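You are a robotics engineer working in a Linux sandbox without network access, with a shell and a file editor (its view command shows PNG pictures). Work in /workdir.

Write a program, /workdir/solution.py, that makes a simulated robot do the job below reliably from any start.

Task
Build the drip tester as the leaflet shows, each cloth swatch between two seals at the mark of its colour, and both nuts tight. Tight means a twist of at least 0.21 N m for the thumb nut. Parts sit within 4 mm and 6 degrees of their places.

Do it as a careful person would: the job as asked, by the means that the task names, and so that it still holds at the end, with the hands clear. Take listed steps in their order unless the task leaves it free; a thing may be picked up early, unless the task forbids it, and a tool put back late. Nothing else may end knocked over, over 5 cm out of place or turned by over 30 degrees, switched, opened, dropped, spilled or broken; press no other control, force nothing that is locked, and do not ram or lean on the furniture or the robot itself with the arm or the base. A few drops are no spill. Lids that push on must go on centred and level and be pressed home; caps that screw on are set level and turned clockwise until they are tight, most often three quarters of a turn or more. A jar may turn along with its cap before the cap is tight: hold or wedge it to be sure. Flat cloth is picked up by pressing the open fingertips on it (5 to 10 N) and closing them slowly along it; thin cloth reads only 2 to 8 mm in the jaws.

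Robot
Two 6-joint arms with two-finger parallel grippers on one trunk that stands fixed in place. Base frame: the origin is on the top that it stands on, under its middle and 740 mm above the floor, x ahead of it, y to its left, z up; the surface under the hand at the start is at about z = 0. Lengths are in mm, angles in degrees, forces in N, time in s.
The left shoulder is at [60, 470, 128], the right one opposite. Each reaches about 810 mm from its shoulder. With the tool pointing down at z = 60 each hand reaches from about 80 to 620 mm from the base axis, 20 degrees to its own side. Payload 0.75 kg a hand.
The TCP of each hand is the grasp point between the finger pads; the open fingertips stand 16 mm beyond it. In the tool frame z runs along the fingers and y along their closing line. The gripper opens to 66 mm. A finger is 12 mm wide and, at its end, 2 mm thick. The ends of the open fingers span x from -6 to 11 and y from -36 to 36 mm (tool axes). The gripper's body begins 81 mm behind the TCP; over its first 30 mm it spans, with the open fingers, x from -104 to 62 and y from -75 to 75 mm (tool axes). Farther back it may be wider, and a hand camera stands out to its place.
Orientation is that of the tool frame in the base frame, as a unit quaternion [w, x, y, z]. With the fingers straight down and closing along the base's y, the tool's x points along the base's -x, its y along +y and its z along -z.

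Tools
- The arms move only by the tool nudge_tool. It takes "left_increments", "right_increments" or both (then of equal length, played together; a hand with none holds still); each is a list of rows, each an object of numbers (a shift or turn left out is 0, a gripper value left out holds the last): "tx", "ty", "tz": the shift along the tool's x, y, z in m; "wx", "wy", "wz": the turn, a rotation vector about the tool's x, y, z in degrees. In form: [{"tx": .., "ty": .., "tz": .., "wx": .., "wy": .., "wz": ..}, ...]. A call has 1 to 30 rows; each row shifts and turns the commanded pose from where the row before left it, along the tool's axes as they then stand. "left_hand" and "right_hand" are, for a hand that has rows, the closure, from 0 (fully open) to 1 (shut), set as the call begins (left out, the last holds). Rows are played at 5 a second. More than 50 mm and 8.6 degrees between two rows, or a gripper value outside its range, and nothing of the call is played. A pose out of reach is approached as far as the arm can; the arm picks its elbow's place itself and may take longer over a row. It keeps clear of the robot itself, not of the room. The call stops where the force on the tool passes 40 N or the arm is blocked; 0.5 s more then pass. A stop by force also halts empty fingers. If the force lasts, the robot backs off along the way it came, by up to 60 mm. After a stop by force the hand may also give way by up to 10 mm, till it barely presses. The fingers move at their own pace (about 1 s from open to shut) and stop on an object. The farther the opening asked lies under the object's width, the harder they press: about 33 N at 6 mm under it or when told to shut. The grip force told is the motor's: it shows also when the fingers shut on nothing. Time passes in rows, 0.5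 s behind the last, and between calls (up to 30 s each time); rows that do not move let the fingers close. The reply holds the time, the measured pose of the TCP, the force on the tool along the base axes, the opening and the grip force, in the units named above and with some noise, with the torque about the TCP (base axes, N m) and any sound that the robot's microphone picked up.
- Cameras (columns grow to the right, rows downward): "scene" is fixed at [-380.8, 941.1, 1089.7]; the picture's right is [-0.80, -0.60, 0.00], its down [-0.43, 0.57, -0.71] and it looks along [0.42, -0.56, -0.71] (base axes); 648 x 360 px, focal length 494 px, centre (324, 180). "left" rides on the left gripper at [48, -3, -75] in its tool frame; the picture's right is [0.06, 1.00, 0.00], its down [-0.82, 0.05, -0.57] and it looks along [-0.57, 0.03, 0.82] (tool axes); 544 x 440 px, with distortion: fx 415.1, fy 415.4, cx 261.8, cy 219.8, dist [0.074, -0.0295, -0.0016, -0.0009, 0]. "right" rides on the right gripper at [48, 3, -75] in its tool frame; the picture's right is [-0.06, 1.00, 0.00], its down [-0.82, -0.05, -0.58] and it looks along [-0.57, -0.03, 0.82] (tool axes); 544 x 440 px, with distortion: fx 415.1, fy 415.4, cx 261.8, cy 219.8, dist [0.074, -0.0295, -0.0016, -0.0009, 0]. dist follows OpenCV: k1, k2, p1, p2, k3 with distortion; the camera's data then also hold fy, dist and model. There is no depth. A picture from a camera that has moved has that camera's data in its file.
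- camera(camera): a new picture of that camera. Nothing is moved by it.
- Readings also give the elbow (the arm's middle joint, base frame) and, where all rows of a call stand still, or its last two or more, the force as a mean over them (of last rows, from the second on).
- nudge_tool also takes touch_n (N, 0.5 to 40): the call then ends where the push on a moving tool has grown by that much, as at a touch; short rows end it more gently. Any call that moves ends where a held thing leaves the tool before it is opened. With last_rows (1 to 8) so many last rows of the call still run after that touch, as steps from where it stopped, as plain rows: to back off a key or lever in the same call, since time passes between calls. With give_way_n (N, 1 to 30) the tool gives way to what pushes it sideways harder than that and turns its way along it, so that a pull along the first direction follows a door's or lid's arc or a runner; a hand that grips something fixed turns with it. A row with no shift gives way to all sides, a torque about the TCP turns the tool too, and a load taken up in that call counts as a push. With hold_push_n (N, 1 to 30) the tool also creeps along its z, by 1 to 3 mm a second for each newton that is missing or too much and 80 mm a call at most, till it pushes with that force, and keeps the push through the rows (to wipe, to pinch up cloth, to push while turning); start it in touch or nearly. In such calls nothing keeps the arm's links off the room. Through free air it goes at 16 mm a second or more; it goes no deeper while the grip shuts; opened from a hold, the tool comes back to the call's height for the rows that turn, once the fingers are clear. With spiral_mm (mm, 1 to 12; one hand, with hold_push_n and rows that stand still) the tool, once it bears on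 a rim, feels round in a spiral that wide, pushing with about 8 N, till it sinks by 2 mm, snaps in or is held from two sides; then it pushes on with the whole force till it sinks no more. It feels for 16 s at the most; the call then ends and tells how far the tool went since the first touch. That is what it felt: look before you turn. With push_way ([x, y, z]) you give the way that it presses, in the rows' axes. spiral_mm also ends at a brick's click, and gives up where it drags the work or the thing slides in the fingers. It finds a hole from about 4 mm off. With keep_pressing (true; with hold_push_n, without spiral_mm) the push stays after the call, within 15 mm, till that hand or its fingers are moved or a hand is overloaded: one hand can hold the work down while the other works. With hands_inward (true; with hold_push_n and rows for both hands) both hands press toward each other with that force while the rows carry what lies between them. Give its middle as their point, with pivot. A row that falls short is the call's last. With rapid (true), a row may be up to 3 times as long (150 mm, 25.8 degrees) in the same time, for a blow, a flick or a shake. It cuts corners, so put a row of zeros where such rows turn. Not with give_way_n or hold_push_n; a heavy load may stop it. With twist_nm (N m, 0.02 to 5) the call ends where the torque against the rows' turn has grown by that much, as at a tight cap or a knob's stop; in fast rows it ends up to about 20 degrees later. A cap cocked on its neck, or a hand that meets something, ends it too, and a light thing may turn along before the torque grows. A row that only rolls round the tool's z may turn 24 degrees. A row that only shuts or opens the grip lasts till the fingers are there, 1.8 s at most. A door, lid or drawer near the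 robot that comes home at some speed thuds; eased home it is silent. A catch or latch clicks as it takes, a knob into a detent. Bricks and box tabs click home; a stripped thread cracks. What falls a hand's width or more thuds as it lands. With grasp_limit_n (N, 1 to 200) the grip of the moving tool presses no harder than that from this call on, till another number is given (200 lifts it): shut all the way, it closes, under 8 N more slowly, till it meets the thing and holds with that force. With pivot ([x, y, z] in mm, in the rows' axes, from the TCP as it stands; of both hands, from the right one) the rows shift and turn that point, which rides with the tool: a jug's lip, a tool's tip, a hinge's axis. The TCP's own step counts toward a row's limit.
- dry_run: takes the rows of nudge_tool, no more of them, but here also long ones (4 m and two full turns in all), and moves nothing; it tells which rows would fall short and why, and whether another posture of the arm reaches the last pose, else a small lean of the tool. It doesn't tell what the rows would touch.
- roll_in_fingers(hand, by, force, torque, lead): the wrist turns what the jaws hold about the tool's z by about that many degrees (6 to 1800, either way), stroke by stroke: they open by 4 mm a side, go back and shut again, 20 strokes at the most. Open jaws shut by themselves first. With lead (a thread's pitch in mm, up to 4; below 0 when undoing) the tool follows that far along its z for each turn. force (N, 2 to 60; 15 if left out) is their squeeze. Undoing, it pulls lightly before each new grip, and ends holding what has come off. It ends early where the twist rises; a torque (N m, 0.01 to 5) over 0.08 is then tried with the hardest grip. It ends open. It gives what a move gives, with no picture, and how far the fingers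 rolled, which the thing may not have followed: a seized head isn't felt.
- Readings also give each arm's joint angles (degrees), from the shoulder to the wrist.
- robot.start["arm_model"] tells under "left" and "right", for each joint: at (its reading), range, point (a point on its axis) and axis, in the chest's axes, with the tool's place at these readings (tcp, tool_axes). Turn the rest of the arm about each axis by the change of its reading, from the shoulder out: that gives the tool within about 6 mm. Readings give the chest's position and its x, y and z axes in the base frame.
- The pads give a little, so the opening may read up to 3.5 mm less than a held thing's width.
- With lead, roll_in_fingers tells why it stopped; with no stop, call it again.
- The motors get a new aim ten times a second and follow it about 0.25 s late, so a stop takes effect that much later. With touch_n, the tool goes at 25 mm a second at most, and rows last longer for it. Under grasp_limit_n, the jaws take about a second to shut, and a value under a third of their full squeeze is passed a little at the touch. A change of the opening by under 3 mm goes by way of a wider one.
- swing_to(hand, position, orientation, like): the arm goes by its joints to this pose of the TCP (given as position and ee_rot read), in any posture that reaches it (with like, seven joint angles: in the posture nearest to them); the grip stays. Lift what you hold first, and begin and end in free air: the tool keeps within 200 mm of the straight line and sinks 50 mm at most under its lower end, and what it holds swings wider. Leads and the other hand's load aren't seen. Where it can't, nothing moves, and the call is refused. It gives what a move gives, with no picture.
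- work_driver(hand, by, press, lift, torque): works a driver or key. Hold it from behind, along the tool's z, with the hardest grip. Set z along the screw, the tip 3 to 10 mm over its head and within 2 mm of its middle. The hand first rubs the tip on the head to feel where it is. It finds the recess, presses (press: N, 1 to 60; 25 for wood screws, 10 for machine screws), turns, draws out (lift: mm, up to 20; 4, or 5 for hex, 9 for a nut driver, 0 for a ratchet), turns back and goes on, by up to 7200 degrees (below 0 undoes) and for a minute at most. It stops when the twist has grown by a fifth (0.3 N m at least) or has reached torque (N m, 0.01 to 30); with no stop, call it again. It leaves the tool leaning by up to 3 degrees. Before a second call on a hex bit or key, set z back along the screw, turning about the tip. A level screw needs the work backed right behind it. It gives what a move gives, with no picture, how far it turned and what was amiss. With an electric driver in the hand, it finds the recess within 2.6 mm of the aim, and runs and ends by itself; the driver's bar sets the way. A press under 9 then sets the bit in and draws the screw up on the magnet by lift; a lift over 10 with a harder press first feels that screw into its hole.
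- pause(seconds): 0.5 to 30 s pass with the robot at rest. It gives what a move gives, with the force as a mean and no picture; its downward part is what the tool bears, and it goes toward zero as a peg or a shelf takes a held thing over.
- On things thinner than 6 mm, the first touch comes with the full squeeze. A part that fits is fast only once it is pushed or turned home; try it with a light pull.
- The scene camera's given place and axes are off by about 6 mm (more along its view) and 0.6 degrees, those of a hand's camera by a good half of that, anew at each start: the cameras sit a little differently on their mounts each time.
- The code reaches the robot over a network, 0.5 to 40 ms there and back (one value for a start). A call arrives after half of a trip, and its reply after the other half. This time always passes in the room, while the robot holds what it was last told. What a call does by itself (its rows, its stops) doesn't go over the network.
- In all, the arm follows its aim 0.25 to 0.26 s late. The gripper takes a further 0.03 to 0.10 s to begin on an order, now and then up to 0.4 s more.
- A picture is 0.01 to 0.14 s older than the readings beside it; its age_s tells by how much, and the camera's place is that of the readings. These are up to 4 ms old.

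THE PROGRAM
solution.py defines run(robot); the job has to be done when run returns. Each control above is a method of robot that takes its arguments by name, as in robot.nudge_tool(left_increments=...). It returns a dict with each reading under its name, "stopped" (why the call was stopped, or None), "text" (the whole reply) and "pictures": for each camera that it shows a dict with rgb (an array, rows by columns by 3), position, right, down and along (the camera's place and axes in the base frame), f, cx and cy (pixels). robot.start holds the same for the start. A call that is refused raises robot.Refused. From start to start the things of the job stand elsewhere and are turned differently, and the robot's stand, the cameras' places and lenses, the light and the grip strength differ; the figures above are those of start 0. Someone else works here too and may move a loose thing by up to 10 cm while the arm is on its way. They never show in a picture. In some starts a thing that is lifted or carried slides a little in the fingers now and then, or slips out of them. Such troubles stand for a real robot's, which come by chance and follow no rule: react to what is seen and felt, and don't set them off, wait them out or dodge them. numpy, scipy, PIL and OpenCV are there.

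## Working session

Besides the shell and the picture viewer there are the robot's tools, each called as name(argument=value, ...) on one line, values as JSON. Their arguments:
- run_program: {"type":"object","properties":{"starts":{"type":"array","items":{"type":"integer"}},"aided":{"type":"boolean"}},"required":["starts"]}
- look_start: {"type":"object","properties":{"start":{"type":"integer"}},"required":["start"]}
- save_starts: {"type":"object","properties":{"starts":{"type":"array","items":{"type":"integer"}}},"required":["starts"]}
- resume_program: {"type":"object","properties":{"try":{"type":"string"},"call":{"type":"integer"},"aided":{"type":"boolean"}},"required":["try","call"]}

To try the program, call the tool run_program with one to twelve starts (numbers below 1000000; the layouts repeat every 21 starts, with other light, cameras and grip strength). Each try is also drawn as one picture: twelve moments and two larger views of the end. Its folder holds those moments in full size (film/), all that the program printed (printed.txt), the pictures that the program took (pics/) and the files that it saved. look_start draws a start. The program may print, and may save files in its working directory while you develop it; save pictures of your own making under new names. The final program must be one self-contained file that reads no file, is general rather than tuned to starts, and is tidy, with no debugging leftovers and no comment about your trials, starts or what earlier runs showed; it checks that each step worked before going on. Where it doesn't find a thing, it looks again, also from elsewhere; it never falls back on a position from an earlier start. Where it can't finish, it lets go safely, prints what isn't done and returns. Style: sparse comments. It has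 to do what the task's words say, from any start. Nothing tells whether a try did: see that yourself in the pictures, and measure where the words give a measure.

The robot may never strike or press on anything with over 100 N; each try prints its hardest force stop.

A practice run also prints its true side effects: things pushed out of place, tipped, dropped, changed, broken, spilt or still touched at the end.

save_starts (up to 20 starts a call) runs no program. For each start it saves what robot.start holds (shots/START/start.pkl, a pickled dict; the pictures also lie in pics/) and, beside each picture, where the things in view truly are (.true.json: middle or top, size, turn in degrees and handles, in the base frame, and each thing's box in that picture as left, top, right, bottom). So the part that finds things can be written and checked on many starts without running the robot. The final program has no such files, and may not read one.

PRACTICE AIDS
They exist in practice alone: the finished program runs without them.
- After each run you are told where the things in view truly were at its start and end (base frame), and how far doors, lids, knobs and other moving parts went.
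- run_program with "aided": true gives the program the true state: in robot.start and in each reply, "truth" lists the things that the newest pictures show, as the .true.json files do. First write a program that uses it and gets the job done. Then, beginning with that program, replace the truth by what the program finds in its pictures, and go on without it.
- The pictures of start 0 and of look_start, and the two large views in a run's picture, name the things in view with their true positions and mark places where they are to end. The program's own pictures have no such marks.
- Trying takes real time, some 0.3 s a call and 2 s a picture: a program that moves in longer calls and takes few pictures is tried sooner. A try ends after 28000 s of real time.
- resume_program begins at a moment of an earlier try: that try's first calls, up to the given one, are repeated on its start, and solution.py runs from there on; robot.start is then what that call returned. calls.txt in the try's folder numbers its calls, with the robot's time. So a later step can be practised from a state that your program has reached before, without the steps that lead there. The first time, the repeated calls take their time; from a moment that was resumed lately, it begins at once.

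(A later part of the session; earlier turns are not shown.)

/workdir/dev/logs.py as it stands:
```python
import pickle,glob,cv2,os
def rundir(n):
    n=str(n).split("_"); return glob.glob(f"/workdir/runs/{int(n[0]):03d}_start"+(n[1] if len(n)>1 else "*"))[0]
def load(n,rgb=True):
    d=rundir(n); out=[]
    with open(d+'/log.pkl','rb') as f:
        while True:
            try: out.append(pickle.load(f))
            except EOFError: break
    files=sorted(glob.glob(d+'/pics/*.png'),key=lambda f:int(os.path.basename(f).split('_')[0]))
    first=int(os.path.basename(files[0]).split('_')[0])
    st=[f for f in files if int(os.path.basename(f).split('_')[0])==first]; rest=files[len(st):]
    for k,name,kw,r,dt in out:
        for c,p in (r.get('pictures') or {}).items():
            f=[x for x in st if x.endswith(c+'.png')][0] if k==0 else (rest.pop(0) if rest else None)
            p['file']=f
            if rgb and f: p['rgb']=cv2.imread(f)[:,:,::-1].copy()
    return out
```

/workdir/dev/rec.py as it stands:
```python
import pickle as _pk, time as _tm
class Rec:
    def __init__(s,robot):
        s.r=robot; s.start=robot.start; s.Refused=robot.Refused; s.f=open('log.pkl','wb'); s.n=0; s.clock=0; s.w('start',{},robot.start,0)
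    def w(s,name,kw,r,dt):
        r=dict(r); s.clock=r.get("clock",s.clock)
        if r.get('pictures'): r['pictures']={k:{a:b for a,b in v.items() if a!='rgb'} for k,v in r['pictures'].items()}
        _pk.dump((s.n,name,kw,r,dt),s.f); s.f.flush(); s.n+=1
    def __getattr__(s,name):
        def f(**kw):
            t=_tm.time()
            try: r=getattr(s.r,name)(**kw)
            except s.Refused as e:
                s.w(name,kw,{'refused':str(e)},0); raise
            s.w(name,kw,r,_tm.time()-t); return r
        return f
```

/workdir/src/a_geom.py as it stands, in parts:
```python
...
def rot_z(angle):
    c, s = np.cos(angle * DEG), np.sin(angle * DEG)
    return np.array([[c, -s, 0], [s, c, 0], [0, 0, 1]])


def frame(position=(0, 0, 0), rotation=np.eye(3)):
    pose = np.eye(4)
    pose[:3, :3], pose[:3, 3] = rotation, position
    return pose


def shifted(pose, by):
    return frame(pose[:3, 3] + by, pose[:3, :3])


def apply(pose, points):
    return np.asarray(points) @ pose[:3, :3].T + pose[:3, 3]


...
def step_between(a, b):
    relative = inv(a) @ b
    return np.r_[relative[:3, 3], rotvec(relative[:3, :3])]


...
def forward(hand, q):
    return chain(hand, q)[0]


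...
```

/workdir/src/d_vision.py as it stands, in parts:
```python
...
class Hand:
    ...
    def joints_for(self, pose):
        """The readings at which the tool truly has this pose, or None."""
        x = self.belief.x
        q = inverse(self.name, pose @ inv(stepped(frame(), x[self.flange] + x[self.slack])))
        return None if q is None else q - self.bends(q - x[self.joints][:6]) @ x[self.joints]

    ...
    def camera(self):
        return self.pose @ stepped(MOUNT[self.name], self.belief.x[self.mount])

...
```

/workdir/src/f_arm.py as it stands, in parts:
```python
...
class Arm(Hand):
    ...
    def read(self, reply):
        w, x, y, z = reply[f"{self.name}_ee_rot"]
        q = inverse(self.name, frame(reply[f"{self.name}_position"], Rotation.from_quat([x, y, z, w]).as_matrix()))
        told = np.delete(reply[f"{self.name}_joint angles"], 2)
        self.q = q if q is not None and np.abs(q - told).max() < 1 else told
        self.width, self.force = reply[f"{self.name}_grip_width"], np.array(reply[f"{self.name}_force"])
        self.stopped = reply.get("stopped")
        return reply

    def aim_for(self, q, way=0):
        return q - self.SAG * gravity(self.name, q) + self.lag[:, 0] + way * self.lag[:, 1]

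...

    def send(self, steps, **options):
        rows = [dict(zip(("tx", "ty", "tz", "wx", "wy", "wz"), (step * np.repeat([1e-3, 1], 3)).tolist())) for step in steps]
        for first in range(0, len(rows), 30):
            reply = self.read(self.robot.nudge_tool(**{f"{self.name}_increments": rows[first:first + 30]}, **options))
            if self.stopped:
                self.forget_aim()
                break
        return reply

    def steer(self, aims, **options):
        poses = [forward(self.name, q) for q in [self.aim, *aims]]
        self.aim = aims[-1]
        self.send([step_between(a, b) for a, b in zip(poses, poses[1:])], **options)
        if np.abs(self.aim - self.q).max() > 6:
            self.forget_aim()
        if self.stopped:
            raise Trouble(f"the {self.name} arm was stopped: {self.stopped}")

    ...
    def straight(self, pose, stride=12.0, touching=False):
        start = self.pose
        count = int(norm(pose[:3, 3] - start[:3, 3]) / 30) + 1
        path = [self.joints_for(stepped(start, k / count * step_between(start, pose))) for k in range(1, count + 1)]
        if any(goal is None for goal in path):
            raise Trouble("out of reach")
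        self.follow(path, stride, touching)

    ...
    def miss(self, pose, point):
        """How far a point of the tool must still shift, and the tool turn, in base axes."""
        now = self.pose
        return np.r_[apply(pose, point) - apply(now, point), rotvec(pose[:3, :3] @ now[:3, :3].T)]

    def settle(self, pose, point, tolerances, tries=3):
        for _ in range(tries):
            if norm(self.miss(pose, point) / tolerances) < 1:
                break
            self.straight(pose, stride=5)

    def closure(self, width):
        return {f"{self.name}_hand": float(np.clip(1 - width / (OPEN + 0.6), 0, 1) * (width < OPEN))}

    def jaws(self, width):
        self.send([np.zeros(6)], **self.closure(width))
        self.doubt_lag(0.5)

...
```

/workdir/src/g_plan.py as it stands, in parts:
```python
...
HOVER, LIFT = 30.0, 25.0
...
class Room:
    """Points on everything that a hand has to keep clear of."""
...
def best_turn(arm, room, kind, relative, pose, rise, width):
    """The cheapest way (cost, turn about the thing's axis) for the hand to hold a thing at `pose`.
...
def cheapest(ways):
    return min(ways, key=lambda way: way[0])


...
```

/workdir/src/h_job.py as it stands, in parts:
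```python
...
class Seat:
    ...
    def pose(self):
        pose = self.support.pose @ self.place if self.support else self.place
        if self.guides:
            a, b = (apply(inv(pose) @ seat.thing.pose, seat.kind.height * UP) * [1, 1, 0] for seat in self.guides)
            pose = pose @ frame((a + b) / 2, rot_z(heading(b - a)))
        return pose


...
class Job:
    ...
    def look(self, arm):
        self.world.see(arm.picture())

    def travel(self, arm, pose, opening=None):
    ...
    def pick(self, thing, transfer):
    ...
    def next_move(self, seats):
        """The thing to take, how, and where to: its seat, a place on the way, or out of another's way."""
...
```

```bash
cd /workdir; cat src/g_plan.py src/h_job.py; cat dev/harness.py
```

```text
# ---------------------------------------------------------------- planning

def box(x, y, z):
    return np.array(list(itertools.product(x, y, z)), float)


FINGER_CORNERS = np.vstack([box((-4, 10), (0, 3), [16]), box((-16, 21), (0, 20), [-25]), box((-24, 30), (0, 24), (-55, -78))])
BODY_CORNERS = [box((-28, 30), (-76, 76), (-125, -78)), box((20, 66), (-14, 14), (-94, -68)),
                box((-106, -28), (-24, 24), (-148, -100)), box((-36, 36), (-36, 36), (-235, -125))]
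FINGER_PLANES, BODY_PLANES = hull(FINGER_CORNERS), [hull(corners) for corners in BODY_CORNERS]
PAD = np.array([2.0, 0, 10])
HOVER, LIFT = 30.0, 25.0


def grasp(kind, pose, tilt):
    """A thing's pose in the tool frame when it is held at this tilt, with the fingertips clear of its support."""
    lean = (abs(tilt) - angle_between(pose[:3, 2], UP)) * DEG
    height = apply(pose, kind.grip * UP)[2] - apply(pose, kind.shape.points)[:, 2].min()
    short = max(0, 1.2 + 6 * np.cos(lean) + 8 * abs(np.sin(lean)) - height) / max(np.cos(lean), 0.5)
    return frame(PAD * [kind is not NUT, 1, 1] + short * UP) @ inv(tool_pose(kind.grip * UP, 0, tilt))


def backed(pose, by):
    return pose @ frame(-by * UP)


def overlap(kind, relative):
    """How far the tool must back off for the fingertips to be clear of the thing."""
    return 16 - apply(relative, kind.shape.points[np.abs(kind.shape.points[:, 0]) < 30])[:, 2].min()


class Room:
    """Points on everything that a hand has to keep clear of."""

    def __init__(self, world, without=()):
        placed = [(t.kind.shape, t.pose) for t in world.things if t not in without and not isinstance(t.parent, Hand)]
        self.cloud = np.vstack([apply(pose, shape.cloud) for shape, pose in placed + FIXTURES])

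    def clearance(self, arm, pose, q, width, load=None):
        """The least gap to the fingers, the rest of the arm or a load, given as (kind, pose in the tool frame)."""
        tips = apply(pose, np.vstack([FINGER_CORNERS + [0, width / 2, 0], FINGER_CORNERS * [1, -1, 1] - [0, width / 2, 0]]))
        lowest = tips[:, 2].min()
        local = (self.cloud - pose[:3, 3]) @ pose[:3, :3]
        near = norm(local + 90 * UP, axis=1) < 260
        gaps = [lowest + 30 * (lowest > 0), apply(pose, np.vstack(BODY_CORNERS))[:, 2].min() - 12]
        if near.any():
            gaps += [outside(planes, local[near]).min() - 5 for planes in BODY_PLANES]
            beside = local[near & (self.cloud[:, 2] > lowest - 0.6 - 30 * (load is not None))]
            if len(beside):
                gaps.append(outside(FINGER_PLANES, np.c_[beside[:, 0], np.abs(beside[:, 1]) - width / 2, beside[:, 2]]).min())
            if load:
                gaps += [outside(load[0].planes, apply(inv(load[1]), local[near])).min(),
                         apply(pose @ load[1], load[0].shape.points)[:, 2].min()]
        elbow, wrist = chain(arm.name, q)[2][2:4]
        high = self.cloud[(self.cloud[:, 2] > 100) & (norm(self.cloud[:, :2] - SHOULDER[arm.name][:2], axis=1) > 110)]
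        shares = np.clip((high - elbow) @ (wrist - elbow) / FOREARM**2, 0, 1)
        return min(*gaps, norm(high - elbow - np.outer(shares, wrist - elbow), axis=1).min() - 45)

    def gap_around(self, kind, pose, above=-1.0):
        """The least gap between a thing's upright shadow and anything higher than `above`."""
        footprint = apply(pose, kind.shape.points)
        sides = ConvexHull(footprint[:, :2]).equations
        points = self.cloud[(self.cloud[:, 2] > above) & (norm(self.cloud[:, :2] - pose[:2, 3], axis=1) < 260)]
        return (sides[:, :2] @ points[:, :2].T + sides[:, 2:]).max(0).min() if len(points) else 100.0


def strain(q):
    """How awkward a posture is; None if it can't be had with room to spare."""
    if q is None or q[2] < 32 or np.any(q < JOINT_MIN + 8) or np.any(q > JOINT_MAX - 6) or q[4] < 12:
        return None
    return max(0, 55 - q[2]) / 15 + (q[3] / 60)**2 + (q[5] / 130)**2 + max(0, 30 - q[4]) / 15


def best_turn(arm, room, kind, relative, pose, rise, width):
    """The cheapest way (cost, turn about the thing's axis) for the hand to hold a thing at `pose`.

    The hand has to back off from there, and to lift the thing by `rise`.
    """
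    ways = []
    away = overlap(kind, relative) + HOVER
    for turn in range(0, 360, 15 if kind.round else 180):
        tool = pose @ frame(rotation=rot_z(turn)) @ inv(relative)
        if abs(tool[2, 1]) > 0.2 or tool[2, 2] > 0.05:
            continue
        poses = [tool, shifted(tool, rise * UP), backed(tool, away), shifted(tool, rise / 2 * UP), backed(tool, away / 2)]
        joints = [arm.joints_for(p) for p in poses[:3]]
        strains = [strain(q) for q in joints]
        if None not in strains:
            ways.append((max(strains) + 10 * abs(tool[2, 1]), turn, poses, joints + joints[:2]))
    best = (np.inf, None)
    for cost, turn, poses, joints in sorted(ways, key=lambda way: way[0]):
        if cost >= best[0]:
            break
        gap = np.inf
        for p, q in zip(poses, joints):
            gap = min(gap, room.clearance(arm, p, q, width))
            if gap < 0.8:
                break
        else:
            best = cheapest([best, (cost + max(0, 12 / (gap + 1) - 1), turn)])
    return best


def fouls_gripper(kind, relative):
    return min(outside(planes, apply(relative, kind.shape.cloud)).min() for planes in BODY_PLANES) < 5


Transfer = collections.namedtuple("Transfer", "cost arm relative turn", defaults=(np.inf, None, None, None))


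def cheapest(ways):
    return min(ways, key=lambda way: way[0])


def best_transfer(arms, room, kind, start, seat):
    """The cheapest way to take a thing from the pose `start` to a seat in one go."""
    best = Transfer()
    if kind.height < 10 and room.gap_around(kind, start, above=kind.height + 2) < 1:
        return best
    tilts = list(enumerate(kind.tilts))
    if seat.support is None:
        tilts = [(abs(tilt - 12) / 12, tilt) for tilt in (10, 20, 0, 30, 40, -10, 50, -20, 60, -30, -40, -50)]
    for penalty, tilt in tilts:
        relative = grasp(kind, start, tilt)
        for arm in arms if penalty < best.cost and not fouls_gripper(kind, relative) else ():
            cost, turn = best_turn(arm, room, kind, relative, start, LIFT, kind.opening)
            if cost + penalty < best.cost:
                cost += penalty + best_turn(arm, room, kind, relative, seat.pose, seat.depth + LIFT, kind.width + 5)[0]
                best = cheapest([best, Transfer(cost, arm, relative, turn)])
    return best


def route(arm, room, goal, load):
    """Joint readings that lead to `goal` over everything."""

    def raised(q, height, pull):
        pose = arm.pose_at(q)
        outward = (pose[:3, 3] - SHOULDER[arm.name]) * [1, 1, 0]
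        for share in np.linspace(min(pull, max(0, 1 - 230 / norm(outward))), 0.6, 12):
            found = arm.joints_for(shifted(pose, max(0, height - pose[2, 3]) * UP - share * outward))
            if strain(found) is not None:
                return found
        return q

    def gap(a, b):
        count = int(np.abs(b - a) @ [9, 9, 7, 3, 3, 2] / 25) + 2
        return min(room.clearance(arm, arm.pose_at(q), q, arm.width, load) for q in np.linspace(a, b, count))

    ends = [arm.q, goal]
    wanted = min(22, *(gap(q, q) - 3 for q in ends))
    far = norm(arm.pose_at(goal)[:2, 3] - arm.pose[:2, 3]) > 90
    hang = -apply(arm.pose @ load[1], load[0].shape.points)[:, 2].min() + arm.pose[2, 3] if load else 16
    best = (-np.inf, None)
    for pull, height in itertools.product((0, 0.2, 0.4), (150 * far + hang + np.arange(0, 250, 50))):
        up, over = (raised(q, height, pull) for q in ends)
        least = min(gap(up, over) - 22 * far, gap(arm.q, up) - wanted, gap(over, goal) - wanted) - wanted * (not far)
        best = max(best, (least, [up, over, goal]), key=lambda way: way[0])
        if least >= 0:
            break
    if best[0] < -min(18, wanted + 10):
        raise Trouble("no free way")
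    return best[1]



# --------------------------------------------------------------------- job

SURVEY = [(400, 82), (400, 58), (400, 34), (400, 10), (400, -14), (150, -20), (150, 25), (150, 70)]


class Seat:
    """Where a thing belongs on its support, or on the table. It is guided over the last `depth` mm."""

    def __init__(self, kind, support, place, depth=0.0, play=2.0):
        self.kind, self.support, self.place, self.depth, self.play = kind, support, place, depth, play
        self.thing, self.guides = None, ()

    @property
    def pose(self):
        pose = self.support.pose @ self.place if self.support else self.place
        if self.guides:
            a, b = (apply(inv(pose) @ seat.thing.pose, seat.kind.height * UP) * [1, 1, 0] for seat in self.guides)
            pose = pose @ frame((a + b) / 2, rot_z(heading(b - a)))
        return pose


def leaflet_steps(world):
    base, lower, upper, yoke = (world.all_of(kind)[0] for kind in (BASE, LOWER, UPPER, YOKE))

    def seats(kinds, support, x, z, entry, play):
        return [Seat(kind, support, frame([end * x, 0, z]), entry - z, play) for kind, end in zip(kinds, ENDS)]

    tubes = seats([TUBE] * 2, upper, STATION, 10, 28, 1.3)
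    bridge = seats([YOKE], upper, 0, 119.3, 130, 1.0)
    bridge[0].guides = tubes
    return [seats([SLEEVE] * 2, base, ROD, FLOOR, ROD_TOP, 1.3),
            seats([CUP] * 2, base, STATION, FLOOR, FLOOR + 2.6, 2.0),
            seats([LOWER], base, 0, FLOOR + 50, ROD_TOP, 1.7),
            seats([SEAL] * 2, lower, STATION, 10, 29.7, 0.7),
            seats([BLUE_HOOP, ORANGE_HOOP], lower, STATION, 18, 29.7, 0.7),
            seats([SEAL] * 2, lower, STATION, 26, 29.7, 0.7),
            seats([UPPER], base, 0, FLOOR + 84, ROD_TOP, 1.6),
            seats([NUT] * 2, base, ROD, FLOOR + 94, ROD_TOP, 1.0),
            tubes,
            bridge,
            seats([FUNNEL] * 2, yoke, STATION, 3.5, 17, 2.0)]


class Job:
    def __init__(self, robot):
        self.robot, self.world, self.steps = robot, World(), None
        self.arms = [Arm(robot, self.world.belief, name) for name in SIDE]
        self.working = None

    def rest_pose(self, arm, radius=300, inward=0, tilt=0):
        azimuth = SIDE[arm.name] * inward
        return tool_pose(SHOULDER[arm.name] * [1, 1, 0] + rot_z(azimuth) @ [radius, 0, 260], azimuth, tilt)

    def survey(self):
        views = []
        for arm in self.arms:
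            arm.renew_aim()
            arm.follow([inverse(arm.name, self.rest_pose(arm))])
        for arm in self.arms:
            taken = []
            for radius, inward in SURVEY:
                arm.follow([inverse(arm.name, self.rest_pose(arm, radius, inward, -13))])
                taken.append(arm.picture())
            arm.follow([inverse(arm.name, self.rest_pose(arm))])
            self.world.calibrate(arm, taken)
            views += taken
        postures = [arm.q for arm in self.arms]
        self.world.survey(views)
        for arm, q in zip(self.arms, postures):
            arm.q = q

    def look(self, arm):
        self.world.see(arm.picture())

    def travel(self, arm, pose, opening=None):
        if self.working not in (arm, None):
            self.park()
        self.working = arm
        goal = arm.joints_for(pose)
        if goal is None:
            raise Trouble("out of reach")
        if not arm.aim_known:
            arm.renew_aim()
        load = arm.held and (arm.held.kind, inv(arm.pose) @ arm.held.pose)
        arm.follow(route(arm, Room(self.world), goal, load), **(arm.closure(opening) if opening else {}))

    def park(self):
        if self.working:
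            self.travel(self.working, self.rest_pose(self.working), OPEN)
        self.working = None

    def pick(self, thing, transfer):
        arm, kind, start = transfer.arm, thing.kind, thing.pose
        clear = overlap(kind, transfer.relative)

        def target(back):
            return backed(thing.pose @ frame(rotation=rot_z(transfer.turn)) @ inv(transfer.relative), back)

        def check():
            self.look(arm)
            if thing.lost or norm(thing.pose[:3, 3] - start[:3, 3]) > 25:
                raise Trouble(f"the {kind.name} is not where it was")

        self.travel(arm, target(clear + HOVER), kind.opening)
        check()
        arm.straight(target(clear + 8))
        check()
        arm.straight(target(clear + 2), stride=5)
        arm.settle(target(clear + 2), PAD, [1.8, 1.8, 4, 2, 2, 2])
        arm.straight(target(0), stride=8)
        arm.settle(target(0), PAD, [2, 2, 1.5, 2, 2, 2], tries=2)
        relative = inv(arm.pose) @ thing.pose
        arm.jaws(0)
        if not -5 < arm.width - kind.width < 2:
            arm.jaws(kind.opening)
            arm.straight(backed(arm.pose, clear + HOVER))
            raise Trouble(f"the fingers missed the {kind.name}")
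        relative[1, 3] -= apply(relative, kind.grip * UP)[1]
        thing.put(arm, frame(PAD), frame(-PAD) @ relative, [1, 0.3, 1, 1, 2, 1])
        arm.held = thing
        arm.straight(shifted(arm.pose, LIFT * UP))

    def place(self, arm, seat):
        thing, kind = arm.held, arm.held.kind
        cost, turn = best_turn(arm, Room(self.world), kind, inv(arm.pose) @ thing.pose, seat.pose, seat.depth + LIFT,
                               kind.width + 5)
        if turn is None:
            raise Trouble(f"no way to set the {kind.name} down")

        def target(rise):
            return seat.pose @ frame(rise * UP, rot_z(turn)) @ inv(thing.pose) @ arm.pose

        def foot():
            return (inv(arm.pose) @ thing.pose)[:3, 3]

        def rise():
            return apply(inv(seat.pose), thing.pose[:3, 3])[2]

        self.travel(arm, target(seat.depth + LIFT))
        self.look(arm)
        across = max(0.8 * seat.play, 1)
        tolerances = [across, across, 4, 1.5, 1.5, 8 if kind.round else across / (kind.high[0] * DEG)]
        for attempt in range(4):
            arm.straight(target(seat.depth + 11))
            self.look(arm)
            arm.straight(target(seat.depth + 4), stride=5)
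            arm.settle(target(seat.depth + 4), foot(), tolerances)
            log("  homed", arm.miss(target(seat.depth + 4), foot()).round(2))
            goal = max(seat.depth - 8, -3)
            arm.straight(target(goal), stride=4, touching=True)
            log("  rise", rise(), goal)
            if rise() < max(goal + 4.5, 1.5):
                break
        else:
            raise Trouble(f"the {kind.name} does not go in")
        if kind is NUT:
            raise SystemExit
        if goal > -3:
            arm.straight(target(-3), stride=10, touching=True)
            log("  rise", rise())
        self.release(arm, seat)

    def release(self, arm, seat):
        thing, kind = arm.held, arm.held.kind
        clear = overlap(kind, inv(arm.pose) @ thing.pose)
        arm.relax()
        arm.jaws(kind.width + 6)
        arm.held = None
        if seat.support:
            thing.put(seat.support, seat.place, frame(), np.array([0.7, 0.7, 0.3, 0.5, 0.5, 0.3 * (not kind.round)]) * seat.play)
        else:
            thing.put(None, seat.place, frame(), [2, 2, 0, 0, 0, 2 * (not kind.round)])
        thing.dropped = False
        arm.straight(backed(arm.pose, clear + HOVER))
        self.look(arm)
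        seat.thing = thing

    def loose(self, kind):
        return [thing for thing in self.world.all_of(kind) if not thing.parent and not thing.lost]

    def spots(self, thing, room, badness):
        """Free places on the table for a thing, the best first."""
        kind, base = thing.kind, self.world.all_of(BASE)[0]
        turned = rot_z(0 if kind.round else heading(base.pose[:3, 0]))
        places = [frame([x, y, 0], turned) for x in range(60, 620, 20) for y in range(-600, 601, 20)]
        ranked = []
        for place in sorted(places, key=lambda place: badness(place[:3, 3])):
            gap = room.gap_around(kind, place) if self.world.on_table(apply(place, kind.shape.cloud), 30) else 0
            if gap > 12:
                ranked.append((badness(place[:3, 3]) + 3 * max(0, 45 - gap), place))
            if len(ranked) == 60:
                break
        return [Seat(kind, None, place) for _, place in sorted(ranked, key=lambda pair: pair[0])[:12]]

    def vantage(self, point, avoid):
        """An arm and a pose from which its camera looks down on a point, unlike the poses to avoid."""
        ways = []
        for arm, tilt, turn, height in itertools.product(self.arms, (0, 20, 40), (0, -40, 40), (220, 290)):
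            rotation = tool_pose(point, heading(point - SHOULDER[arm.name]) + turn, tilt)[:3, :3]
            sight = rotation @ [-0.42, 0, 0.9]
            pose = frame(point + sight * height / sight[2], rotation)
            cost = strain(arm.joints_for(pose))
            if cost is not None and all(norm(pose[:3, 3] - other[:3, 3]) > 45 for other in avoid):
                ways.append((cost + tilt / 20 + abs(turn) / 40 + height / 100 + (arm is not self.working), arm, pose))
        room = Room(self.world)
        for _, arm, pose in sorted(ways, key=lambda way: way[0]):
            if room.clearance(arm, pose, arm.joints_for(pose), OPEN) > 25:
                return arm, pose
        return None, None

    def search(self, kinds):
        """Looks round where things of these kinds were last seen, then all over the table."""
        gone = [thing.pose[:3, 3] * [1, 1, 0] for kind in kinds for thing in self.world.all_of(kind) if thing.lost]
        points = [point + rot_z(turn) @ [far, 0, 0] for point in gone for far, turn in
                  [(0, 0), (90, 0), (90, 120), (90, 240)]]
        grid = [np.array([x, y, 0.0]) for x in (60, 250, 440, 620) for y in range(-600, 601, 200)]
        points += sorted(grid, key=lambda point: min([norm(point - place) for place in gone] or [point[1]])) * 2
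        tried = []
        for point in points:
            if not set(kinds) & set(self.world.missing()):
                return
            arm, pose = self.vantage(point, tried)
            if arm:
                tried.append(pose)
                self.travel(arm, pose, OPEN)
                self.look(arm)
        raise Trouble(f"not found: {', '.join(kind.name for kind in self.world.missing())}")

    def next_move(self, seats):
        """The thing to take, how, and where to: its seat, a place on the way, or out of another's way."""
        options = [(thing, seat, Room(self.world, [thing])) for seat in seats for thing in self.loose(seat.kind)]
        moves = []
        for thing, seat, room in options:
            transfer = best_transfer(self.arms, room, thing.kind, thing.pose, seat)
            moves.append((transfer.cost, thing, transfer, seat))
        for thing, seat, room in options if cheapest(moves)[0] > 9 else ():
            for spot in self.spots(thing, room, lambda p: max(norm(p - shoulder) for shoulder in SHOULDER.values()))[:5]:
                transfer = best_transfer(self.arms, room, thing.kind, thing.pose, spot)
                if transfer.arm:
                    onward = best_transfer(self.arms, room, thing.kind, spot.pose, seat)
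                    moves.append((4 + transfer.cost / 2 + onward.cost, thing, transfer, spot))
        if cheapest(moves)[0] < np.inf:
            return cheapest(moves)[1:]
        raise Trouble("no move")

    def build(self):
        if not self.steps:
            self.survey()
            self.steps = leaflet_steps(self.world)
        for step in self.steps:
            while open_seats := [seat for seat in step if not seat.thing]:
                self.search([seat.kind for seat in open_seats])
                thing, transfer, seat = self.next_move(open_seats)
                try:
                    self.pick(thing, transfer)
                except Trouble:
                    continue
                self.place(transfer.arm, seat)
        self.park()


def run(robot):
    Job(robot).build()
"""dev wrapper: logging, overlays, checkpoints. config in /workdir/dev/cfg.json"""
import json,os,io,traceback,functools
import lib
from lib import *
from rec import Rec
KN={k.name:k for k in KINDS}
class P(pickle.Pickler):
    def persistent_id(s,o):
        if isinstance(o,Kind): return o.name
        if isinstance(o,Rec): return 'robot'
class U(pickle.Unpickler):
    robot=None
    def persistent_load(s,i): return s.robot if i=='robot' else KN[i]
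def restore(f,robot=None):
    u=U(open(f,'rb')); u.robot=robot; return u.load()
def run(robot):
    cfg=json.load(open('/workdir/dev/cfg.json')); cv2.setNumThreads(1)
    R=Rec(robot); out=open('trace.txt','w'); t0=time.time(); os.makedirs('ov',exist_ok=True); os.makedirs('ck',exist_ok=True)
    if cfg.get('resume'):
        job=restore(cfg['resume'],R); R.n=job._n
        for a in job.arms: a.read(robot.start) if a.name+'_position' in robot.start else 0
    else: job=Job(R)
    def log(*a): print('%4d'%(R.n-1),*a,file=out,flush=True)
    lib.log=log
    def wrap_(cls,name,after=None,before=None):
        f=getattr(cls,name)
        @functools.wraps(f)
        def g(s,*a,**k):
            if before: before(s,*a,**k)
            r=f(s,*a,**k)
            if after: after(r,s,*a,**k)
            return r
        setattr(cls,name,g)
    def ck(s,*a):
        s._n=R.n; P(open('ck/%04d.pkl'%(R.n-1),'wb')).dump(s)
    def nm(r,s,seats):
        t,tr,seat=r; log('MOVE t=%.0f real=%.0f'%(R.clock,time.time()-t0),t.kind.name,t.pose[:3,3].round(),tr.arm.name,'cost %.1f tilt %.0f turn %d'%(tr.cost,angle_between(tr.relative[:3,2],-UP),tr.turn),'->',seat.support.kind.name if seat.support else 'table',seat.place[:3,3])
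        if cfg.get('stop') and seat.support and t.kind.name==cfg['stop']: raise SystemExit
    wrap_(Job,'next_move',nm); wrap_(Job,'search',None,ck)
    def seen(r,w,v,*a):
        if job.steps is None: return
        h=v.arm.held
        log('  look',' '.join('%s:%.2f%s'%(t.kind.name[:4],t.agreement,'?'*t.lost) for t in w.things if t.agreement is not None and (t.parent or t.agreement<.6 or t.kind is BASE or norm(t.pose[:3,3]-v.arm.pose[:3,3])<110)),('held '+str(w.belief.x[h.slot])) if h else '')
        cv2.imwrite('ov/%04d.jpg'%(R.n-1),overlay(w,v),[cv2.IMWRITE_JPEG_QUALITY,88])
    def pre(w,v,*a):
        if job.steps is not None and cfg.get('keep'): P(open('ck/see%04d.pkl'%(R.n-1),'wb')).dump((w,v.arm))
    wrap_(World,'see',seen,pre)
    def fol(r,a,path,*x,**k):
        if job.steps is None: return
        g=a.pose_at(path[-1]); log('  %s to'%a.name[0],g[:3,3].round(1),'miss',a.miss(g,PAD).round(1),'F',a.force.round())
    wrap_(Arm,'follow',fol)
    wrap_(Arm,'jaws',lambda r,a,w,**k:log('  jaws',w,'->',a.width,a.stopped or ''))
    for n in ('pick','place','release','park','recover','vantage','screw_down','set_aside'):
        if hasattr(Job,n): wrap_(Job,n,None,lambda s,*a,n=n,**k:log(' '+n,*[x for x in a if isinstance(x,(str,Exception))]))
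    wrap_(Job,'release',lambda r,s,arm,seat,*a:log('  SEATED',seat.thing and step_between(seat.pose,seat.thing.pose).round(1),seat.thing and seat.thing.agreement))
    ti=Trouble.__init__
    def tinit(s,*a): log('TROUBLE',*a); Exception.__init__(s,*a)
    Trouble.__init__=tinit
    try:
        if cfg.get('exec'): exec(open(cfg['exec']).read(),dict(globals(),job=job,robot=R,log=log))
        else: getattr(job,'work',job.build)()
    except SystemExit: log('exit')
    except Exception:
        log(traceback.format_exc()); print(traceback.format_exc()[-300:])
    ck(job); log('END t=%.0f real=%.0f'%(R.clock,time.time()-t0)); print('calls',R.n,'real %.0f'%(time.time()-t0))
```

View /workdir/start0/pics/000_scene.png

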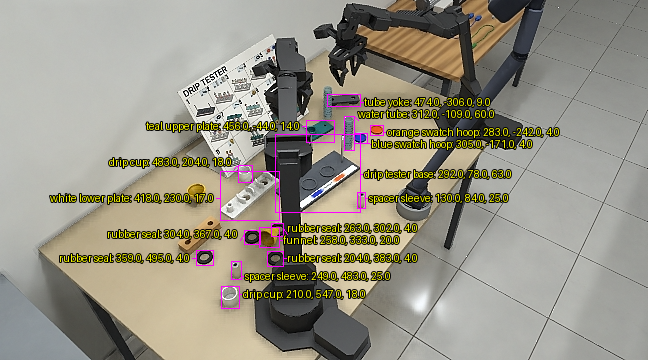

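```bash
cd /workdir; ls runs; ls runs/010_start9 runs/010_start9/ck; tail -5 runs/010_start9/calls.txt | cut -c1-200; cat dev/lib.py dev/rec.py dev/ov.py dev/p1.py; cat solution.py; python - <<'E'
import json
d=json.load(open('shots/0/pics/000_scene.true.json')) if __import__('os').path.exists('shots/0/pics/000_scene.true.json') else None
print(json.dumps(d)[:3000])
E
ls shots/0 shots/0/pics
```

```text
003_start9
004_start9
005_start9
006_start18
006_start7
007_start9
008_start0
008_start1
008_start10
008_start11
008_start2
008_start3
008_start4
008_start5
008_start6
008_start7
008_start8
008_start9
009_start9
010_start9
011_start9
runs/010_start9:
calls.txt
ck
film
film.png
log.pkl
ov
pics
printed.txt
solution.py
trace.txt

runs/010_start9/ck:
0038.pkl
0058.pkl
0076.pkl
0097.pkl
0117.pkl
0135.pkl
0159.pkl
0170.pkl
0184.pkl
0193.pkl
0218.pkl
0238.pkl
0262.pkl
0281.pkl
0301.pkl
0324.pkl
0345.pkl
see0040.pkl
see0042.pkl
see0048.pkl
see0050.pkl
see0058.pkl
see0060.pkl
see0062.pkl
see0068.pkl
see0070.pkl
see0076.pkl
see0079.pkl
see0081.pkl
see0087.pkl
see0089.pkl
see0097.pkl
see0100.pkl
see0102.pkl
see0108.pkl
see0110.pkl
see0117.pkl
see0119.pkl
see0121.pkl
see0127.pkl
see0129.pkl
see0135.pkl
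see0137.pkl
see0139.pkl
see0145.pkl
see0147.pkl
see0152.pkl
see0159.pkl
see0161.pkl
see0163.pkl
see0172.pkl
see0174.pkl
see0187.pkl
see0189.pkl
see0196.pkl
see0198.pkl
see0206.pkl
see0208.pkl
see0218.pkl
see0221.pkl
see0223.pkl
see0229.pkl
see0231.pkl
see0238.pkl
see0240.pkl
see0242.pkl
see0250.pkl
see0252.pkl
see0262.pkl
see0264.pkl
see0266.pkl
see0272.pkl
see0274.pkl
see0281.pkl
see0284.pkl
see0286.pkl
see0292.pkl
see0294.pkl
see0301.pkl
see0304.pkl
see0306.pkl
see0316.pkl
see0318.pkl
see0324.pkl
see0326.pkl
see0328.pkl
see0334.pkl
see0336.pkl
see0345.pkl
341 470.1 s nudge_tool
342 470.8 s nudge_tool
343 471.8 s nudge_tool
344 474.1 s nudge_tool
345 474.1 s camera
import sys,glob,time,pickle; sys.path[:0]=['/workdir/dev','/workdir']
for f in sorted(glob.glob('/workdir/src/*.py')): exec(compile(open(f).read(),f,'exec'))
from logs import *
from mont import mont
np.set_printoptions(precision=2,suppress=True,linewidth=170)
def rpose(r,h):
    q=r[h+'_ee_rot']; return frame(r[h+'_position'],Rotation.from_quat([q[1],q[2],q[3],q[0]]).as_matrix())
NAME={'drip tester base':'base','white lower plate':'white plate','teal upper plate':'teal plate','tube yoke':'yoke','drip cup':'cup','spacer sleeve':'sleeve','rubber seal':'seal','blue swatch hoop':'blue hoop','orange swatch hoop':'orange hoop','water tube':'tube','funnel':'funnel'}
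def overlay(w,v,z=2,text=True):
    im=cv2.resize((255*(np.clip(v.image,0,255)[:,:,::-1]/255.)**.8).astype(np.uint8),None,fx=z,fy=z,interpolation=cv2.INTER_CUBIC); C=v.arm.camera; lab=[]
    for t in w.things:
        e=w.edges(v,t)
        if not len(e[0]): continue
        uv,n=v.trace(C,apply(t.pose,e[0]),e[1]@t.pose[:3,:3].T)
        for u,nn,s in zip(uv,n,e[2]):
            tt=np.array([-nn[1],nn[0]]); p=[tuple(((u+k*tt+.5)*z*16-8).astype(int).tolist()) for k in (-1,1)]; cv2.line(im,*p,(255,0,255) if t.lost else (0,0,255) if DISTINCT[tuple(s)] else (0,200,0),1,cv2.LINE_AA,4)
        lab.append((uv.mean(0),t.kind.name[:6]+(' %.2f'%t.agreement if t.agreement is not None else '')))
    im=cv2.rotate(im,cv2.ROTATE_180)
    if text:
        for u,s in lab: cv2.putText(im,s,tuple(((v.size-u)*z+[8,-14*z]).astype(int).tolist()),0,.3*z,(255,60,0),z//2+1 if z>2 else 1,cv2.LINE_AA)
    return im
def compare(w,truth):
    out=[]
    for t in w.things:
        c=apply(t.pose,t.kind.height/2*UP); d=[np.array(a['centre'][:2])-c[:2] for a in truth if NAME.get(a['name'])==t.kind.name]; d=min(d,key=norm) if d else None
        out.append('%s%s %s'%(t.kind.name,'?'*t.lost,('err %.1f %.1f'%tuple(d)) if d is not None and norm(d)<40 else 'at %.0f %.0f'%tuple(c[:2]))+(' tilt %.0f'%angle_between(t.pose[:3,2],UP) if t.pose[2,2]<.9999 else ''))
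    return '; '.join(out)
import pickle as _pk, time as _tm
class Rec:
    def __init__(s,robot):
        s.r=robot; s.start=robot.start; s.Refused=robot.Refused; s.f=open('log.pkl','wb'); s.n=0; s.clock=0; s.w('start',{},robot.start,0)
    def w(s,name,kw,r,dt):
        r=dict(r); s.clock=r.get("clock",s.clock)
        if r.get('pictures'): r['pictures']={k:{a:b for a,b in v.items() if a!='rgb'} for k,v in r['pictures'].items()}
        _pk.dump((s.n,name,kw,r,dt),s.f); s.f.flush(); s.n+=1
    def __getattr__(s,name):
        def f(**kw):
            t=_tm.time()
            try: r=getattr(s.r,name)(**kw)
            except s.Refused as e:
                s.w(name,kw,{'refused':str(e)},0); raise
            s.w(name,kw,r,_tm.time()-t); return r
        return f
import sys; sys.path[:0]=['/workdir','/workdir/dev']
from mont import *
from logs import rundir
d=rundir(sys.argv[1]); cols=int(sys.argv[2]); sc=float(sys.argv[3])
mont([f'{d}/ov/{int(a):04d}.jpg' for a in sys.argv[4:]],cols,'/workdir/tmp/m.png',sc,sys.argv[4:])
# offline plan check on survey logs
from v2 import *
class FR: pass
def mk(run):
    L=load(run); r=FR(); r.start=L[0][3]; job=Job(r); w=job.world; H={a.name:a for a in job.arms}; views=[]
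    for k,n,kw,rr,dt in L:
        if n=='nudge_tool': [a.read(rr) for a in job.arms]
        if n=='camera': views.append(View(rr['pictures'][kw['camera']],H[kw['camera']]))
    qs=[a.q for a in job.arms]
    for h in SIDE: w.calibrate(H[h],[v for v in views if v.arm is H[h]])
    w.survey(views)
    for a,q in zip(job.arms,qs): a.q=q; a.robot=None
    job.robot=None
    return job
def one(run):
    import harness; cv2.setNumThreads(1); f='/workdir/tmp/job_%s.pkl'%run
    if not os.path.exists(f): harness.P(open(f,'wb')).dump(mk(run))
    job=harness.restore(f); job.steps=leaflet_steps(job.world); out=[]; t0=time.time()
    for step in job.steps:
        while seats:=[s for s in step if not s.thing]:
            try: t,tr,seat=job.next_move(seats)
            except Exception as e: out.append('FAIL %s %r'%(seats[0].kind.name,e)); break
            out.append('%s%s:%s%.0f/%.0f'%('' if seat.support else '>',t.kind.name[:4],tr.arm.name[0],angle_between(tr.relative[:3,2],-UP),tr.cost))
            t.put(seat.support,seat.place,frame(),np.zeros(6)); seat.thing=t
            if len(out)>40: break
        if 'FAIL' in out[-1]: break
    return '%s %.0fs '%(run,time.time()-t0)+' '.join(out)
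if __name__=='__main__':
    with mp.Pool(2) as p:
        for s in p.imap(one,sys.argv[1:]): print(s,flush=True)
import sys; sys.path.insert(0,'/workdir/dev')
from harness import run
{"time_s": 0.0, "things": [{"name": "drip tester base", "centre": [292.0, 78.0, 63.0], "size": [260.0, 116.0, 127.0], "yaw": -98.0, "tilt": 0, "foot_top_z": [0.0, 127.0], "box": [275, 134, 360, 212]}, {"name": "white lower plate", "centre": [418.0, 230.0, 17.0], "size": [248.0, 56.0, 34.0], "yaw": -90.0, "tilt": 0, "foot_top_z": [0.0, 34.0], "box": [220, 171, 279, 220]}, {"name": "teal upper plate", "centre": [456.0, -44.0, 14.0], "size": [248.0, 56.0, 28.0], "yaw": -101.0, "tilt": 0, "foot_top_z": [0.0, 28.0], "box": [306, 120, 334, 142]}, {"name": "tube yoke", "centre": [474.0, -306.0, 9.0], "size": [122.0, 42.0, 17.0], "yaw": -135.0, "tilt": 0, "foot_top_z": [0.0, 17.0], "box": [327, 94, 360, 106]}, {"name": "drip cup", "centre": [483.0, 204.0, 18.0], "size": [40.0, 40.0, 36.0], "yaw": -91.0, "tilt": 0, "foot_top_z": [0.0, 36.0], "box": [238, 165, 252, 182]}, {"name": "spacer sleeve", "centre": [249.0, 483.0, 25.0], "size": [20.0, 20.0, 50.0], "yaw": 61.0, "tilt": 0, "foot_top_z": [0.0, 50.0], "box": [231, 261, 241, 279]}, {"name": "rubber seal", "centre": [263.0, 302.0, 4.0], "size": [44.0, 44.0, 8.0], "yaw": -96.0, "tilt": 0, "foot_top_z": [0.0, 8.0], "box": [271, 223, 283, 236]}, {"name": "rubber seal", "centre": [204.0, 383.0, 4.0], "size": [44.0, 44.0, 8.0], "yaw": -6.0, "tilt": 0, "foot_top_z": [0.0, 8.0], "box": [267, 251, 283, 266]}, {"name": "blue swatch hoop", "centre": [305.0, -171.0, 4.0], "size": [44.0, 44.0, 8.0], "yaw": 4.0, "tilt": 0, "foot_top_z": [0.0, 8.0], "box": [354, 133, 367, 143]}, {"name": "water tube", "centre": [312.0, -109.0, 60.0], "size": [30.0, 30.0, 120.0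], "yaw": -152.0, "tilt": 0, "foot_top_z": [0.0, 120.0], "box": [344, 116, 354, 150]}, {"name": "funnel", "centre": [258.0, 333.0, 20.0], "size": [52.0, 52.0, 56.0], "yaw": -130.0, "tilt": 76, "foot_top_z": [-18.0, 57.0], "box": [259, 227, 279, 247]}, {"name": "drip cup", "centre": [210.0, 547.0, 18.0], "size": [40.0, 40.0, 36.0], "yaw": -16.0, "tilt": 0, "foot_top_z": [0.0, 36.0], "box": [221, 286, 239, 308]}, {"name": "spacer sleeve", "centre": [130.0, 84.0, 25.0], "size": [20.0, 20.0, 50.0], "yaw": -170.0, "tilt": 0, "foot_top_z": [0.0, 50.0], "box": [357, 192, 365, 208]}, {"name": "rubber seal", "centre": [304.0, 367.0, 4.0], "size": [44.0, 44.0, 8.0], "yaw": -90.0, "tilt": 0, "foot_top_z": [0.0, 8.0], "box": [244, 230, 260, 244]}, {"name": "rubber seal", "centre": [359.0, 495.0, 4.0], "size": [44.0, 44.0, 8.0], "yaw": -87.0, "tilt": 0, "foot_top_z": [0.0, 8.0], "box": [196, 250, 213, 265]}, {"name": "orange swatch hoop", "centre": [283.0, -242.0, 4.0], "size": [44.0, 44.0, 8.0], "yaw": -42.0, "tilt": 0, "foot_top_z": [0.0, 8.0], "box": [370, 125, 383, 135]}]}
shots/0:
pics
start.pkl

shots/0/pics:
000_left.json
000_left.png
000_left.true.json
000_right.json
000_right.png
000_right.true.json
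000_scene.json
000_scene.png
000_scene.true.json
```

```bash
cd /workdir; cat dev/x1.py; head -3 runs/010_start9/calls.txt; python - <<'E'
import json,glob,numpy as np
rs=[];ps=[]
for s in range(21):
    seen={}
    for f in glob.glob(f'shots/{s}/pics/*.true.json'):
        for t in json.load(open(f))['things']: seen[tuple(t['centre'])]=t
    for c,t in seen.items():
        rs.append((round(min(np.hypot(c[0]-60,abs(c[1])-470),999)),s,t['name'],c)); ps.append((round(np.hypot(c[0],c[1])),s,t['name'],c))
    b=[t for t in seen.values() if 'base' in t['name']][0]; print(s,b['centre'][:2],b['yaw'],end='; ')
print(); print(sorted(rs)[:8]); print(sorted(ps)[:8])
E
```

```text
arm=job.arms[0]; arm.renew_aim(); arm.follow([inverse('left',job.rest_pose(arm))]); 
b=job.arms[1]; b.renew_aim(); b.follow([inverse('right',job.rest_pose(b))])
cur=forward('left',arm.aim); res=[]
def ask(T):
    mid=shifted(T,[0,0,0]); q=inverse('left',T)
    if q is None: return None
    poses=[forward('left',x) for x in np.linspace(arm.aim,q,4)]
    rows=[dict(zip(("tx","ty","tz","wx","wy","wz"),(step_between(a,c)*np.repeat([1e-3,1],3)).tolist())) for a,c in zip(poses,poses[1:])]
    r=robot.dry_run(left_increments=rows); res.append((T,r['text'])); return r['text']
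good=ask(tool_pose([360,400,100],0,0)); log(good); log(ask(tool_pose([190,470,20],0,0)))
for az in (0,-45,-90,60):
  for z in (18,60,140):
    for tilt,turn in ((0,0),(10,0),(25,0),(0,90),(0,170),(20,90),(-20,0),(20,170)):
        if az in(-90,60) and (z!=18 or turn): continue
        lo,hi=70,300; why=''
        for i in range(6):
            r=(lo+hi)/2; t=ask(tool_pose(SHOULDER['left']*[1,1,0]+rot_z(az)@[r,0,z],az+turn,tilt))
            if t is not None and 'short' not in t.replace('no row would fall short','') or t==good: hi=r
            else: lo=r; why=t
        log(az,z,tilt,turn,round(hi),'' if why and 'body' in why else str(why)[:60])
for y in (60,0):
    for tilt in (0,20):
        lo,hi=0,200
        for i in range(5):
            r=(lo+hi)/2; p=np.array([r,y,30]); t=ask(tool_pose(p,heading(p-SHOULDER['left']),tilt))
            if t==good: hi=r
            else: lo=r; why=t
        log('pole',y,tilt,round(hi),str(why)[:90])
pickle.dump(res,open('dry.pkl','wb'))
1 0.8 s swing_to
2 2.3 s nudge_tool
3 3.0 s swing_to
0 [292.0, 78.0] -98.0; 1 [278.0, 88.0] -96.0; 2 [300.0, -7.0] -88.0; 3 [273.0, -41.0] -84.0; 4 [289.0, -107.0] -89.0; 5 [294.0, 6.0] -90.0; 6 [303.0, -58.0] -87.0; 7 [256.0, 151.0] -89.0; 8 [275.0, 108.0] -97.0; 9 [211.0, -88.0] -105.0; 10 [220.0, 30.0] 93.0; 11 [293.0, -10.0] -90.0; 12 [191.0, -119.0] 113.0; 13 [301.0, 53.0] -91.0; 14 [283.0, -11.0] -80.0; 15 [303.0, -78.0] -90.0; 16 [283.0, 5.0] -90.0; 17 [303.0, -34.0] -93.0; 18 [255.0, -119.0] -87.0; 19 [295.0, 41.0] -93.0; 20 [303.0, -98.0] -86.0; 
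[(132, 14, 'drip cup', (192.0, 469.0, 18.0)), (140, 20, 'drip cup', (124.0, 345.0, 18.0)), (144, 18, 'water tube', (182.0, -393.0, 60.0)), (146, 1, 'drip cup', (205.0, 450.0, 18.0)), (149, 4, 'rubber seal', (203.0, 428.0, 4.0)), (152, 2, 'drip cup', (205.0, 423.0, 18.0)), (153, 12, 'blue swatch hoop', (167.0, -579.0, 4.0)), (153, 13, 'drip cup', (132.0, 335.0, 18.0))]
[(81, 18, 'spacer sleeve', (49.0, -64.0, 25.0)), (116, 17, 'blue swatch hoop', (109.0, -39.0, 4.0)), (119, 19, 'blue swatch hoop', (103.0, 60.0, 4.0)), (124, 20, 'drip cup', (89.0, 87.0, 18.0)), (128, 13, 'orange swatch hoop', (83.0, -97.0, 4.0)), (128, 14, 'water tube', (128.0, -3.0, 60.0)), (136, 8, 'drip cup', (48.0, 127.0, 18.0)), (150, 16, 'drip cup', (150.0, 3.0, 18.0))]
```

```bash
cd /workdir; cat runs/011_start9/trace.txt | awk '{printf "%s | ", $0}' | cut -c1-2500; python - <<'E'
import pickle,collections
r=pickle.load(open('runs/011_start9/dry.pkl','rb'))
print(len(r))
seen=set()
import re
for T,t in r:
    k=re.sub(r'[-\d.]+','#',t)
    if k not in seen: seen.add(k); print(T[:3,3].round(),t,'\n')
E
grep -n "clock" -c runs/011_start9/calls.txt; tail -3 runs/011_start9/calls.txt
```

```text
   5 every row is in reach |    6 left hand would fall short: row 3 (row 3: the arm would meet the robot's body; short by 10.0 mm and 0.0 degrees; no clear posture reaches the last pose from here; it does with the tool turned by [-11.0, 11.0, 0.0] degrees about the base axes) |   12 0 18 0 0 138  |   18 0 18 10 0 178  |   24 0 18 25 0 199  |   30 0 18 0 90 171  |   36 0 18 0 170 156  |   42 0 18 20 90 181  |   48 0 18 -20 0 120  |   51 0 18 20 170 142 None |   57 0 60 0 0 128  |   63 0 60 10 0 131  |   69 0 60 25 0 149  |   75 0 60 0 90 163  |   81 0 60 0 170 131  |   87 0 60 20 90 163  |   93 0 60 -20 0 124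  |   98 0 60 20 170 124  |  104 0 140 0 0 74  |  110 0 140 10 0 74  |  115 0 140 25 0 88 None |  121 0 140 0 90 74  |  127 0 140 0 170 74  |  133 0 140 20 90 95  |  139 0 140 -20 0 74  |  145 0 140 20 170 74  |  151 -45 18 0 0 138  |  157 -45 18 10 0 189  |  163 -45 18 25 0 210  |  169 -45 18 0 90 178  |  175 -45 18 0 170 156  |  181 -45 18 20 90 178  |  187 -45 18 -20 0 120  |  190 -45 18 20 170 142 None |  196 -45 60 0 0 128  |  202 -45 60 10 0 131  |  208 -45 60 25 0 149  |  214 -45 60 0 90 171  |  220 -45 60 0 170 131  |  226 -45 60 20 90 167  |  232 -45 60 -20 0 128  |  237 -45 60 20 170 120  |  243 -45 140 0 0 74  |  249 -45 140 10 0 74  |  254 -45 140 25 0 88 None |  260 -45 140 0 90 74  |  266 -45 140 0 170 74  |  272 -45 140 20 90 95  |  278 -45 140 -20 0 74  |  284 -45 140 20 170 74  |  290 -90 18 0 0 135  |  296 -90 18 10 0 185  |  302 -90 18 25 0 203  |  308 -90 18 -20 0 120  |  314 60 18 0 0 138  |  320 60 18 10 0 181  |  326 60 18 25 0 203  |  332 60 18 -20 0 120  |  337 pole 60 0 75 left hand would fall short: row 3 (row 3: the arm would meet the robot's body; short by 4. |  342 pole 60 20 25 left hand would fall short: row 3 (row 3: the arm would meet the robot's body; short by 7. |  347 pole 0 0 100 left hand would fall short: row 3 (row 3: the arm would meet the robot's body; short by 7. |  352 pole 0 20 100 left hand would fall short: row 3 (row 3: the arm would meet the robot's body; short by 9. |  352 END t=4 real=64 | 
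348
[360. 400. 100.] every row is in reach 

[190. 470.  20.] left hand would fall short: row 3 (row 3: the arm would meet the robot's body; short by 10.0 mm and 0.0 degrees; no clear posture reaches the last pose from here; it does with the tool turned by [-11.0, 11.0, 0.0] degrees about the base axes) 

[188. 470.  18.] left hand would fall short: row 3 (row 3: the arm would meet the robot's body; short by 51.0 mm and 15.0 degrees; no clear posture reaches the last pose from here) 

0
350 7.0 s dry_run
351 7.1 s dry_run
352 7.1 s dry_run
```

```bash
cd /workdir; python - <<'E'
import re
s=open('src/f_arm.py').read()
s=s.replace('''        self.stopped = reply.get("stopped")
''','''        self.stopped = reply.get("stopped") or ("out of reach" if "out of reach" in reply.get("text", "") else None)
''')
s=s.replace('''    def send(self, steps, **options):
        rows = [dict(zip(("tx", "ty", "tz", "wx", "wy", "wz"), (step * np.repeat([1e-3, 1], 3)).tolist())) for step in steps]
        for first in range(0, len(rows), 30):
            reply = self.read(self.robot.nudge_tool(**{f"{self.name}_increments": rows[first:first + 30]}, **options))
''','''    def rows(self, steps):
        return {f"{self.name}_increments": [dict(zip(("tx", "ty", "tz", "wx", "wy", "wz"), step.tolist()))
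                                            for step in steps * np.repeat([1e-3, 1], 3)]}

    def steps_through(self, aims):
        poses = [forward(self.name, q) for q in [self.aim, *aims]]
        return np.array([step_between(a, b) for a, b in zip(poses, poses[1:])])

    def allowed(self, pose):
        """Whether the robot lets the hand come down this close to its own body."""
        body = min((SHOULDER[self.name], 0 * UP), key=lambda point: norm((point - pose[:3, 3])[:2]))
        inward = (body - pose[:3, 3]) * [1, 1, 0]
        if norm(inward) > 240:
            return True
        low, high = (self.joints_for(shifted(pose, by)) for by in (5 * inward / norm(inward) - 3 * UP, 100 * UP - inward / 2))
        if low is None or high is None:
            return False
        aims = [*np.linspace(self.aim, high, 6)[1:], self.aim_for(low)]
        return "fall short" not in self.robot.dry_run(**self.rows(self.steps_through(aims)))["text"]

    def send(self, steps, **options):
        for first in range(0, len(steps), 30):
            reply = self.read(self.robot.nudge_tool(**self.rows(steps[first:first + 30]), **options))
''')
s=s.replace('''        poses = [forward(self.name, q) for q in [self.aim, *aims]]
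        self.aim = aims[-1]
        self.send([step_between(a, b) for a, b in zip(poses, poses[1:])], **options)
''','''        steps, self.aim = self.steps_through(aims), aims[-1]
        self.send(steps, **options)
''')
s=s.replace("self.send([np.zeros(6)], **self.closure(width))","self.send(np.zeros((1, 6)), **self.closure(width))")
open('src/f_arm.py','w').write(s)
s=open('src/g_plan.py').read()
s=s.replace('''        else:
            best = cheapest([best, (cost + max(0, 12 / (gap + 1) - 1), turn)])
''','''        else:
            cost += max(0, 12 / (gap + 1) - 1)
            if cost < best[0] and arm.allowed(poses[0]):
                best = (cost, turn)
''')
open('src/g_plan.py','w').write(s)
E
cat > dev/x2.py <<'E'
step=job.steps[7]
thing,tr,seat=job.next_move([s for s in step if not s.thing])
job.pick(thing,tr); arm=tr.arm; kind=NUT
cost, turn = best_turn(arm, Room(job.world), kind, inv(arm.pose) @ thing.pose, seat.pose, seat.depth + LIFT, kind.width + 5)
log('turn',turn,cost)
target=lambda rise: seat.pose @ frame(rise * UP, rot_z(turn)) @ inv(thing.pose) @ arm.pose
foot=lambda:(inv(arm.pose) @ thing.pose)[:3, 3]
rise=lambda:apply(inv(seat.pose), thing.pose[:3, 3])
job.travel(arm, target(seat.depth + LIFT)); job.look(arm)
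arm.straight(target(seat.depth + 11)); job.look(arm)
arm.straight(target(seat.depth + 4), stride=5)
arm.settle(target(seat.depth + 4), foot(), [1,1,4,1.5,1.5,8])
log("  homed", arm.miss(target(seat.depth + 4), foot()).round(2), 'rel',step_between(frame(),inv(arm.pose)@thing.pose@frame(rotation=DOWN)))
arm.straight(target(seat.depth-8), stride=4, touching=True); log('rise',rise(),arm.force)
job.look(arm); log('rise',rise())
job._n=robot.n; job.seat=seat; P(open('ck/%04d.pkl'%(robot.n-1),'wb')).dump(job)
for i in range(3):
    r=arm.read(robot.roll_in_fingers(hand=arm.name,by=360,force=15,torque=0.3,lead=1.25)); log(r['text']); log(rise(),arm.q,robot.clock)
    robot.camera(camera=arm.name)
E
echo '{"resume":"/workdir/runs/010_start9/ck/0345.pkl","exec":"/workdir/dev/x2.py"}' > dev/cfg.json
```

```text
(no output)
```

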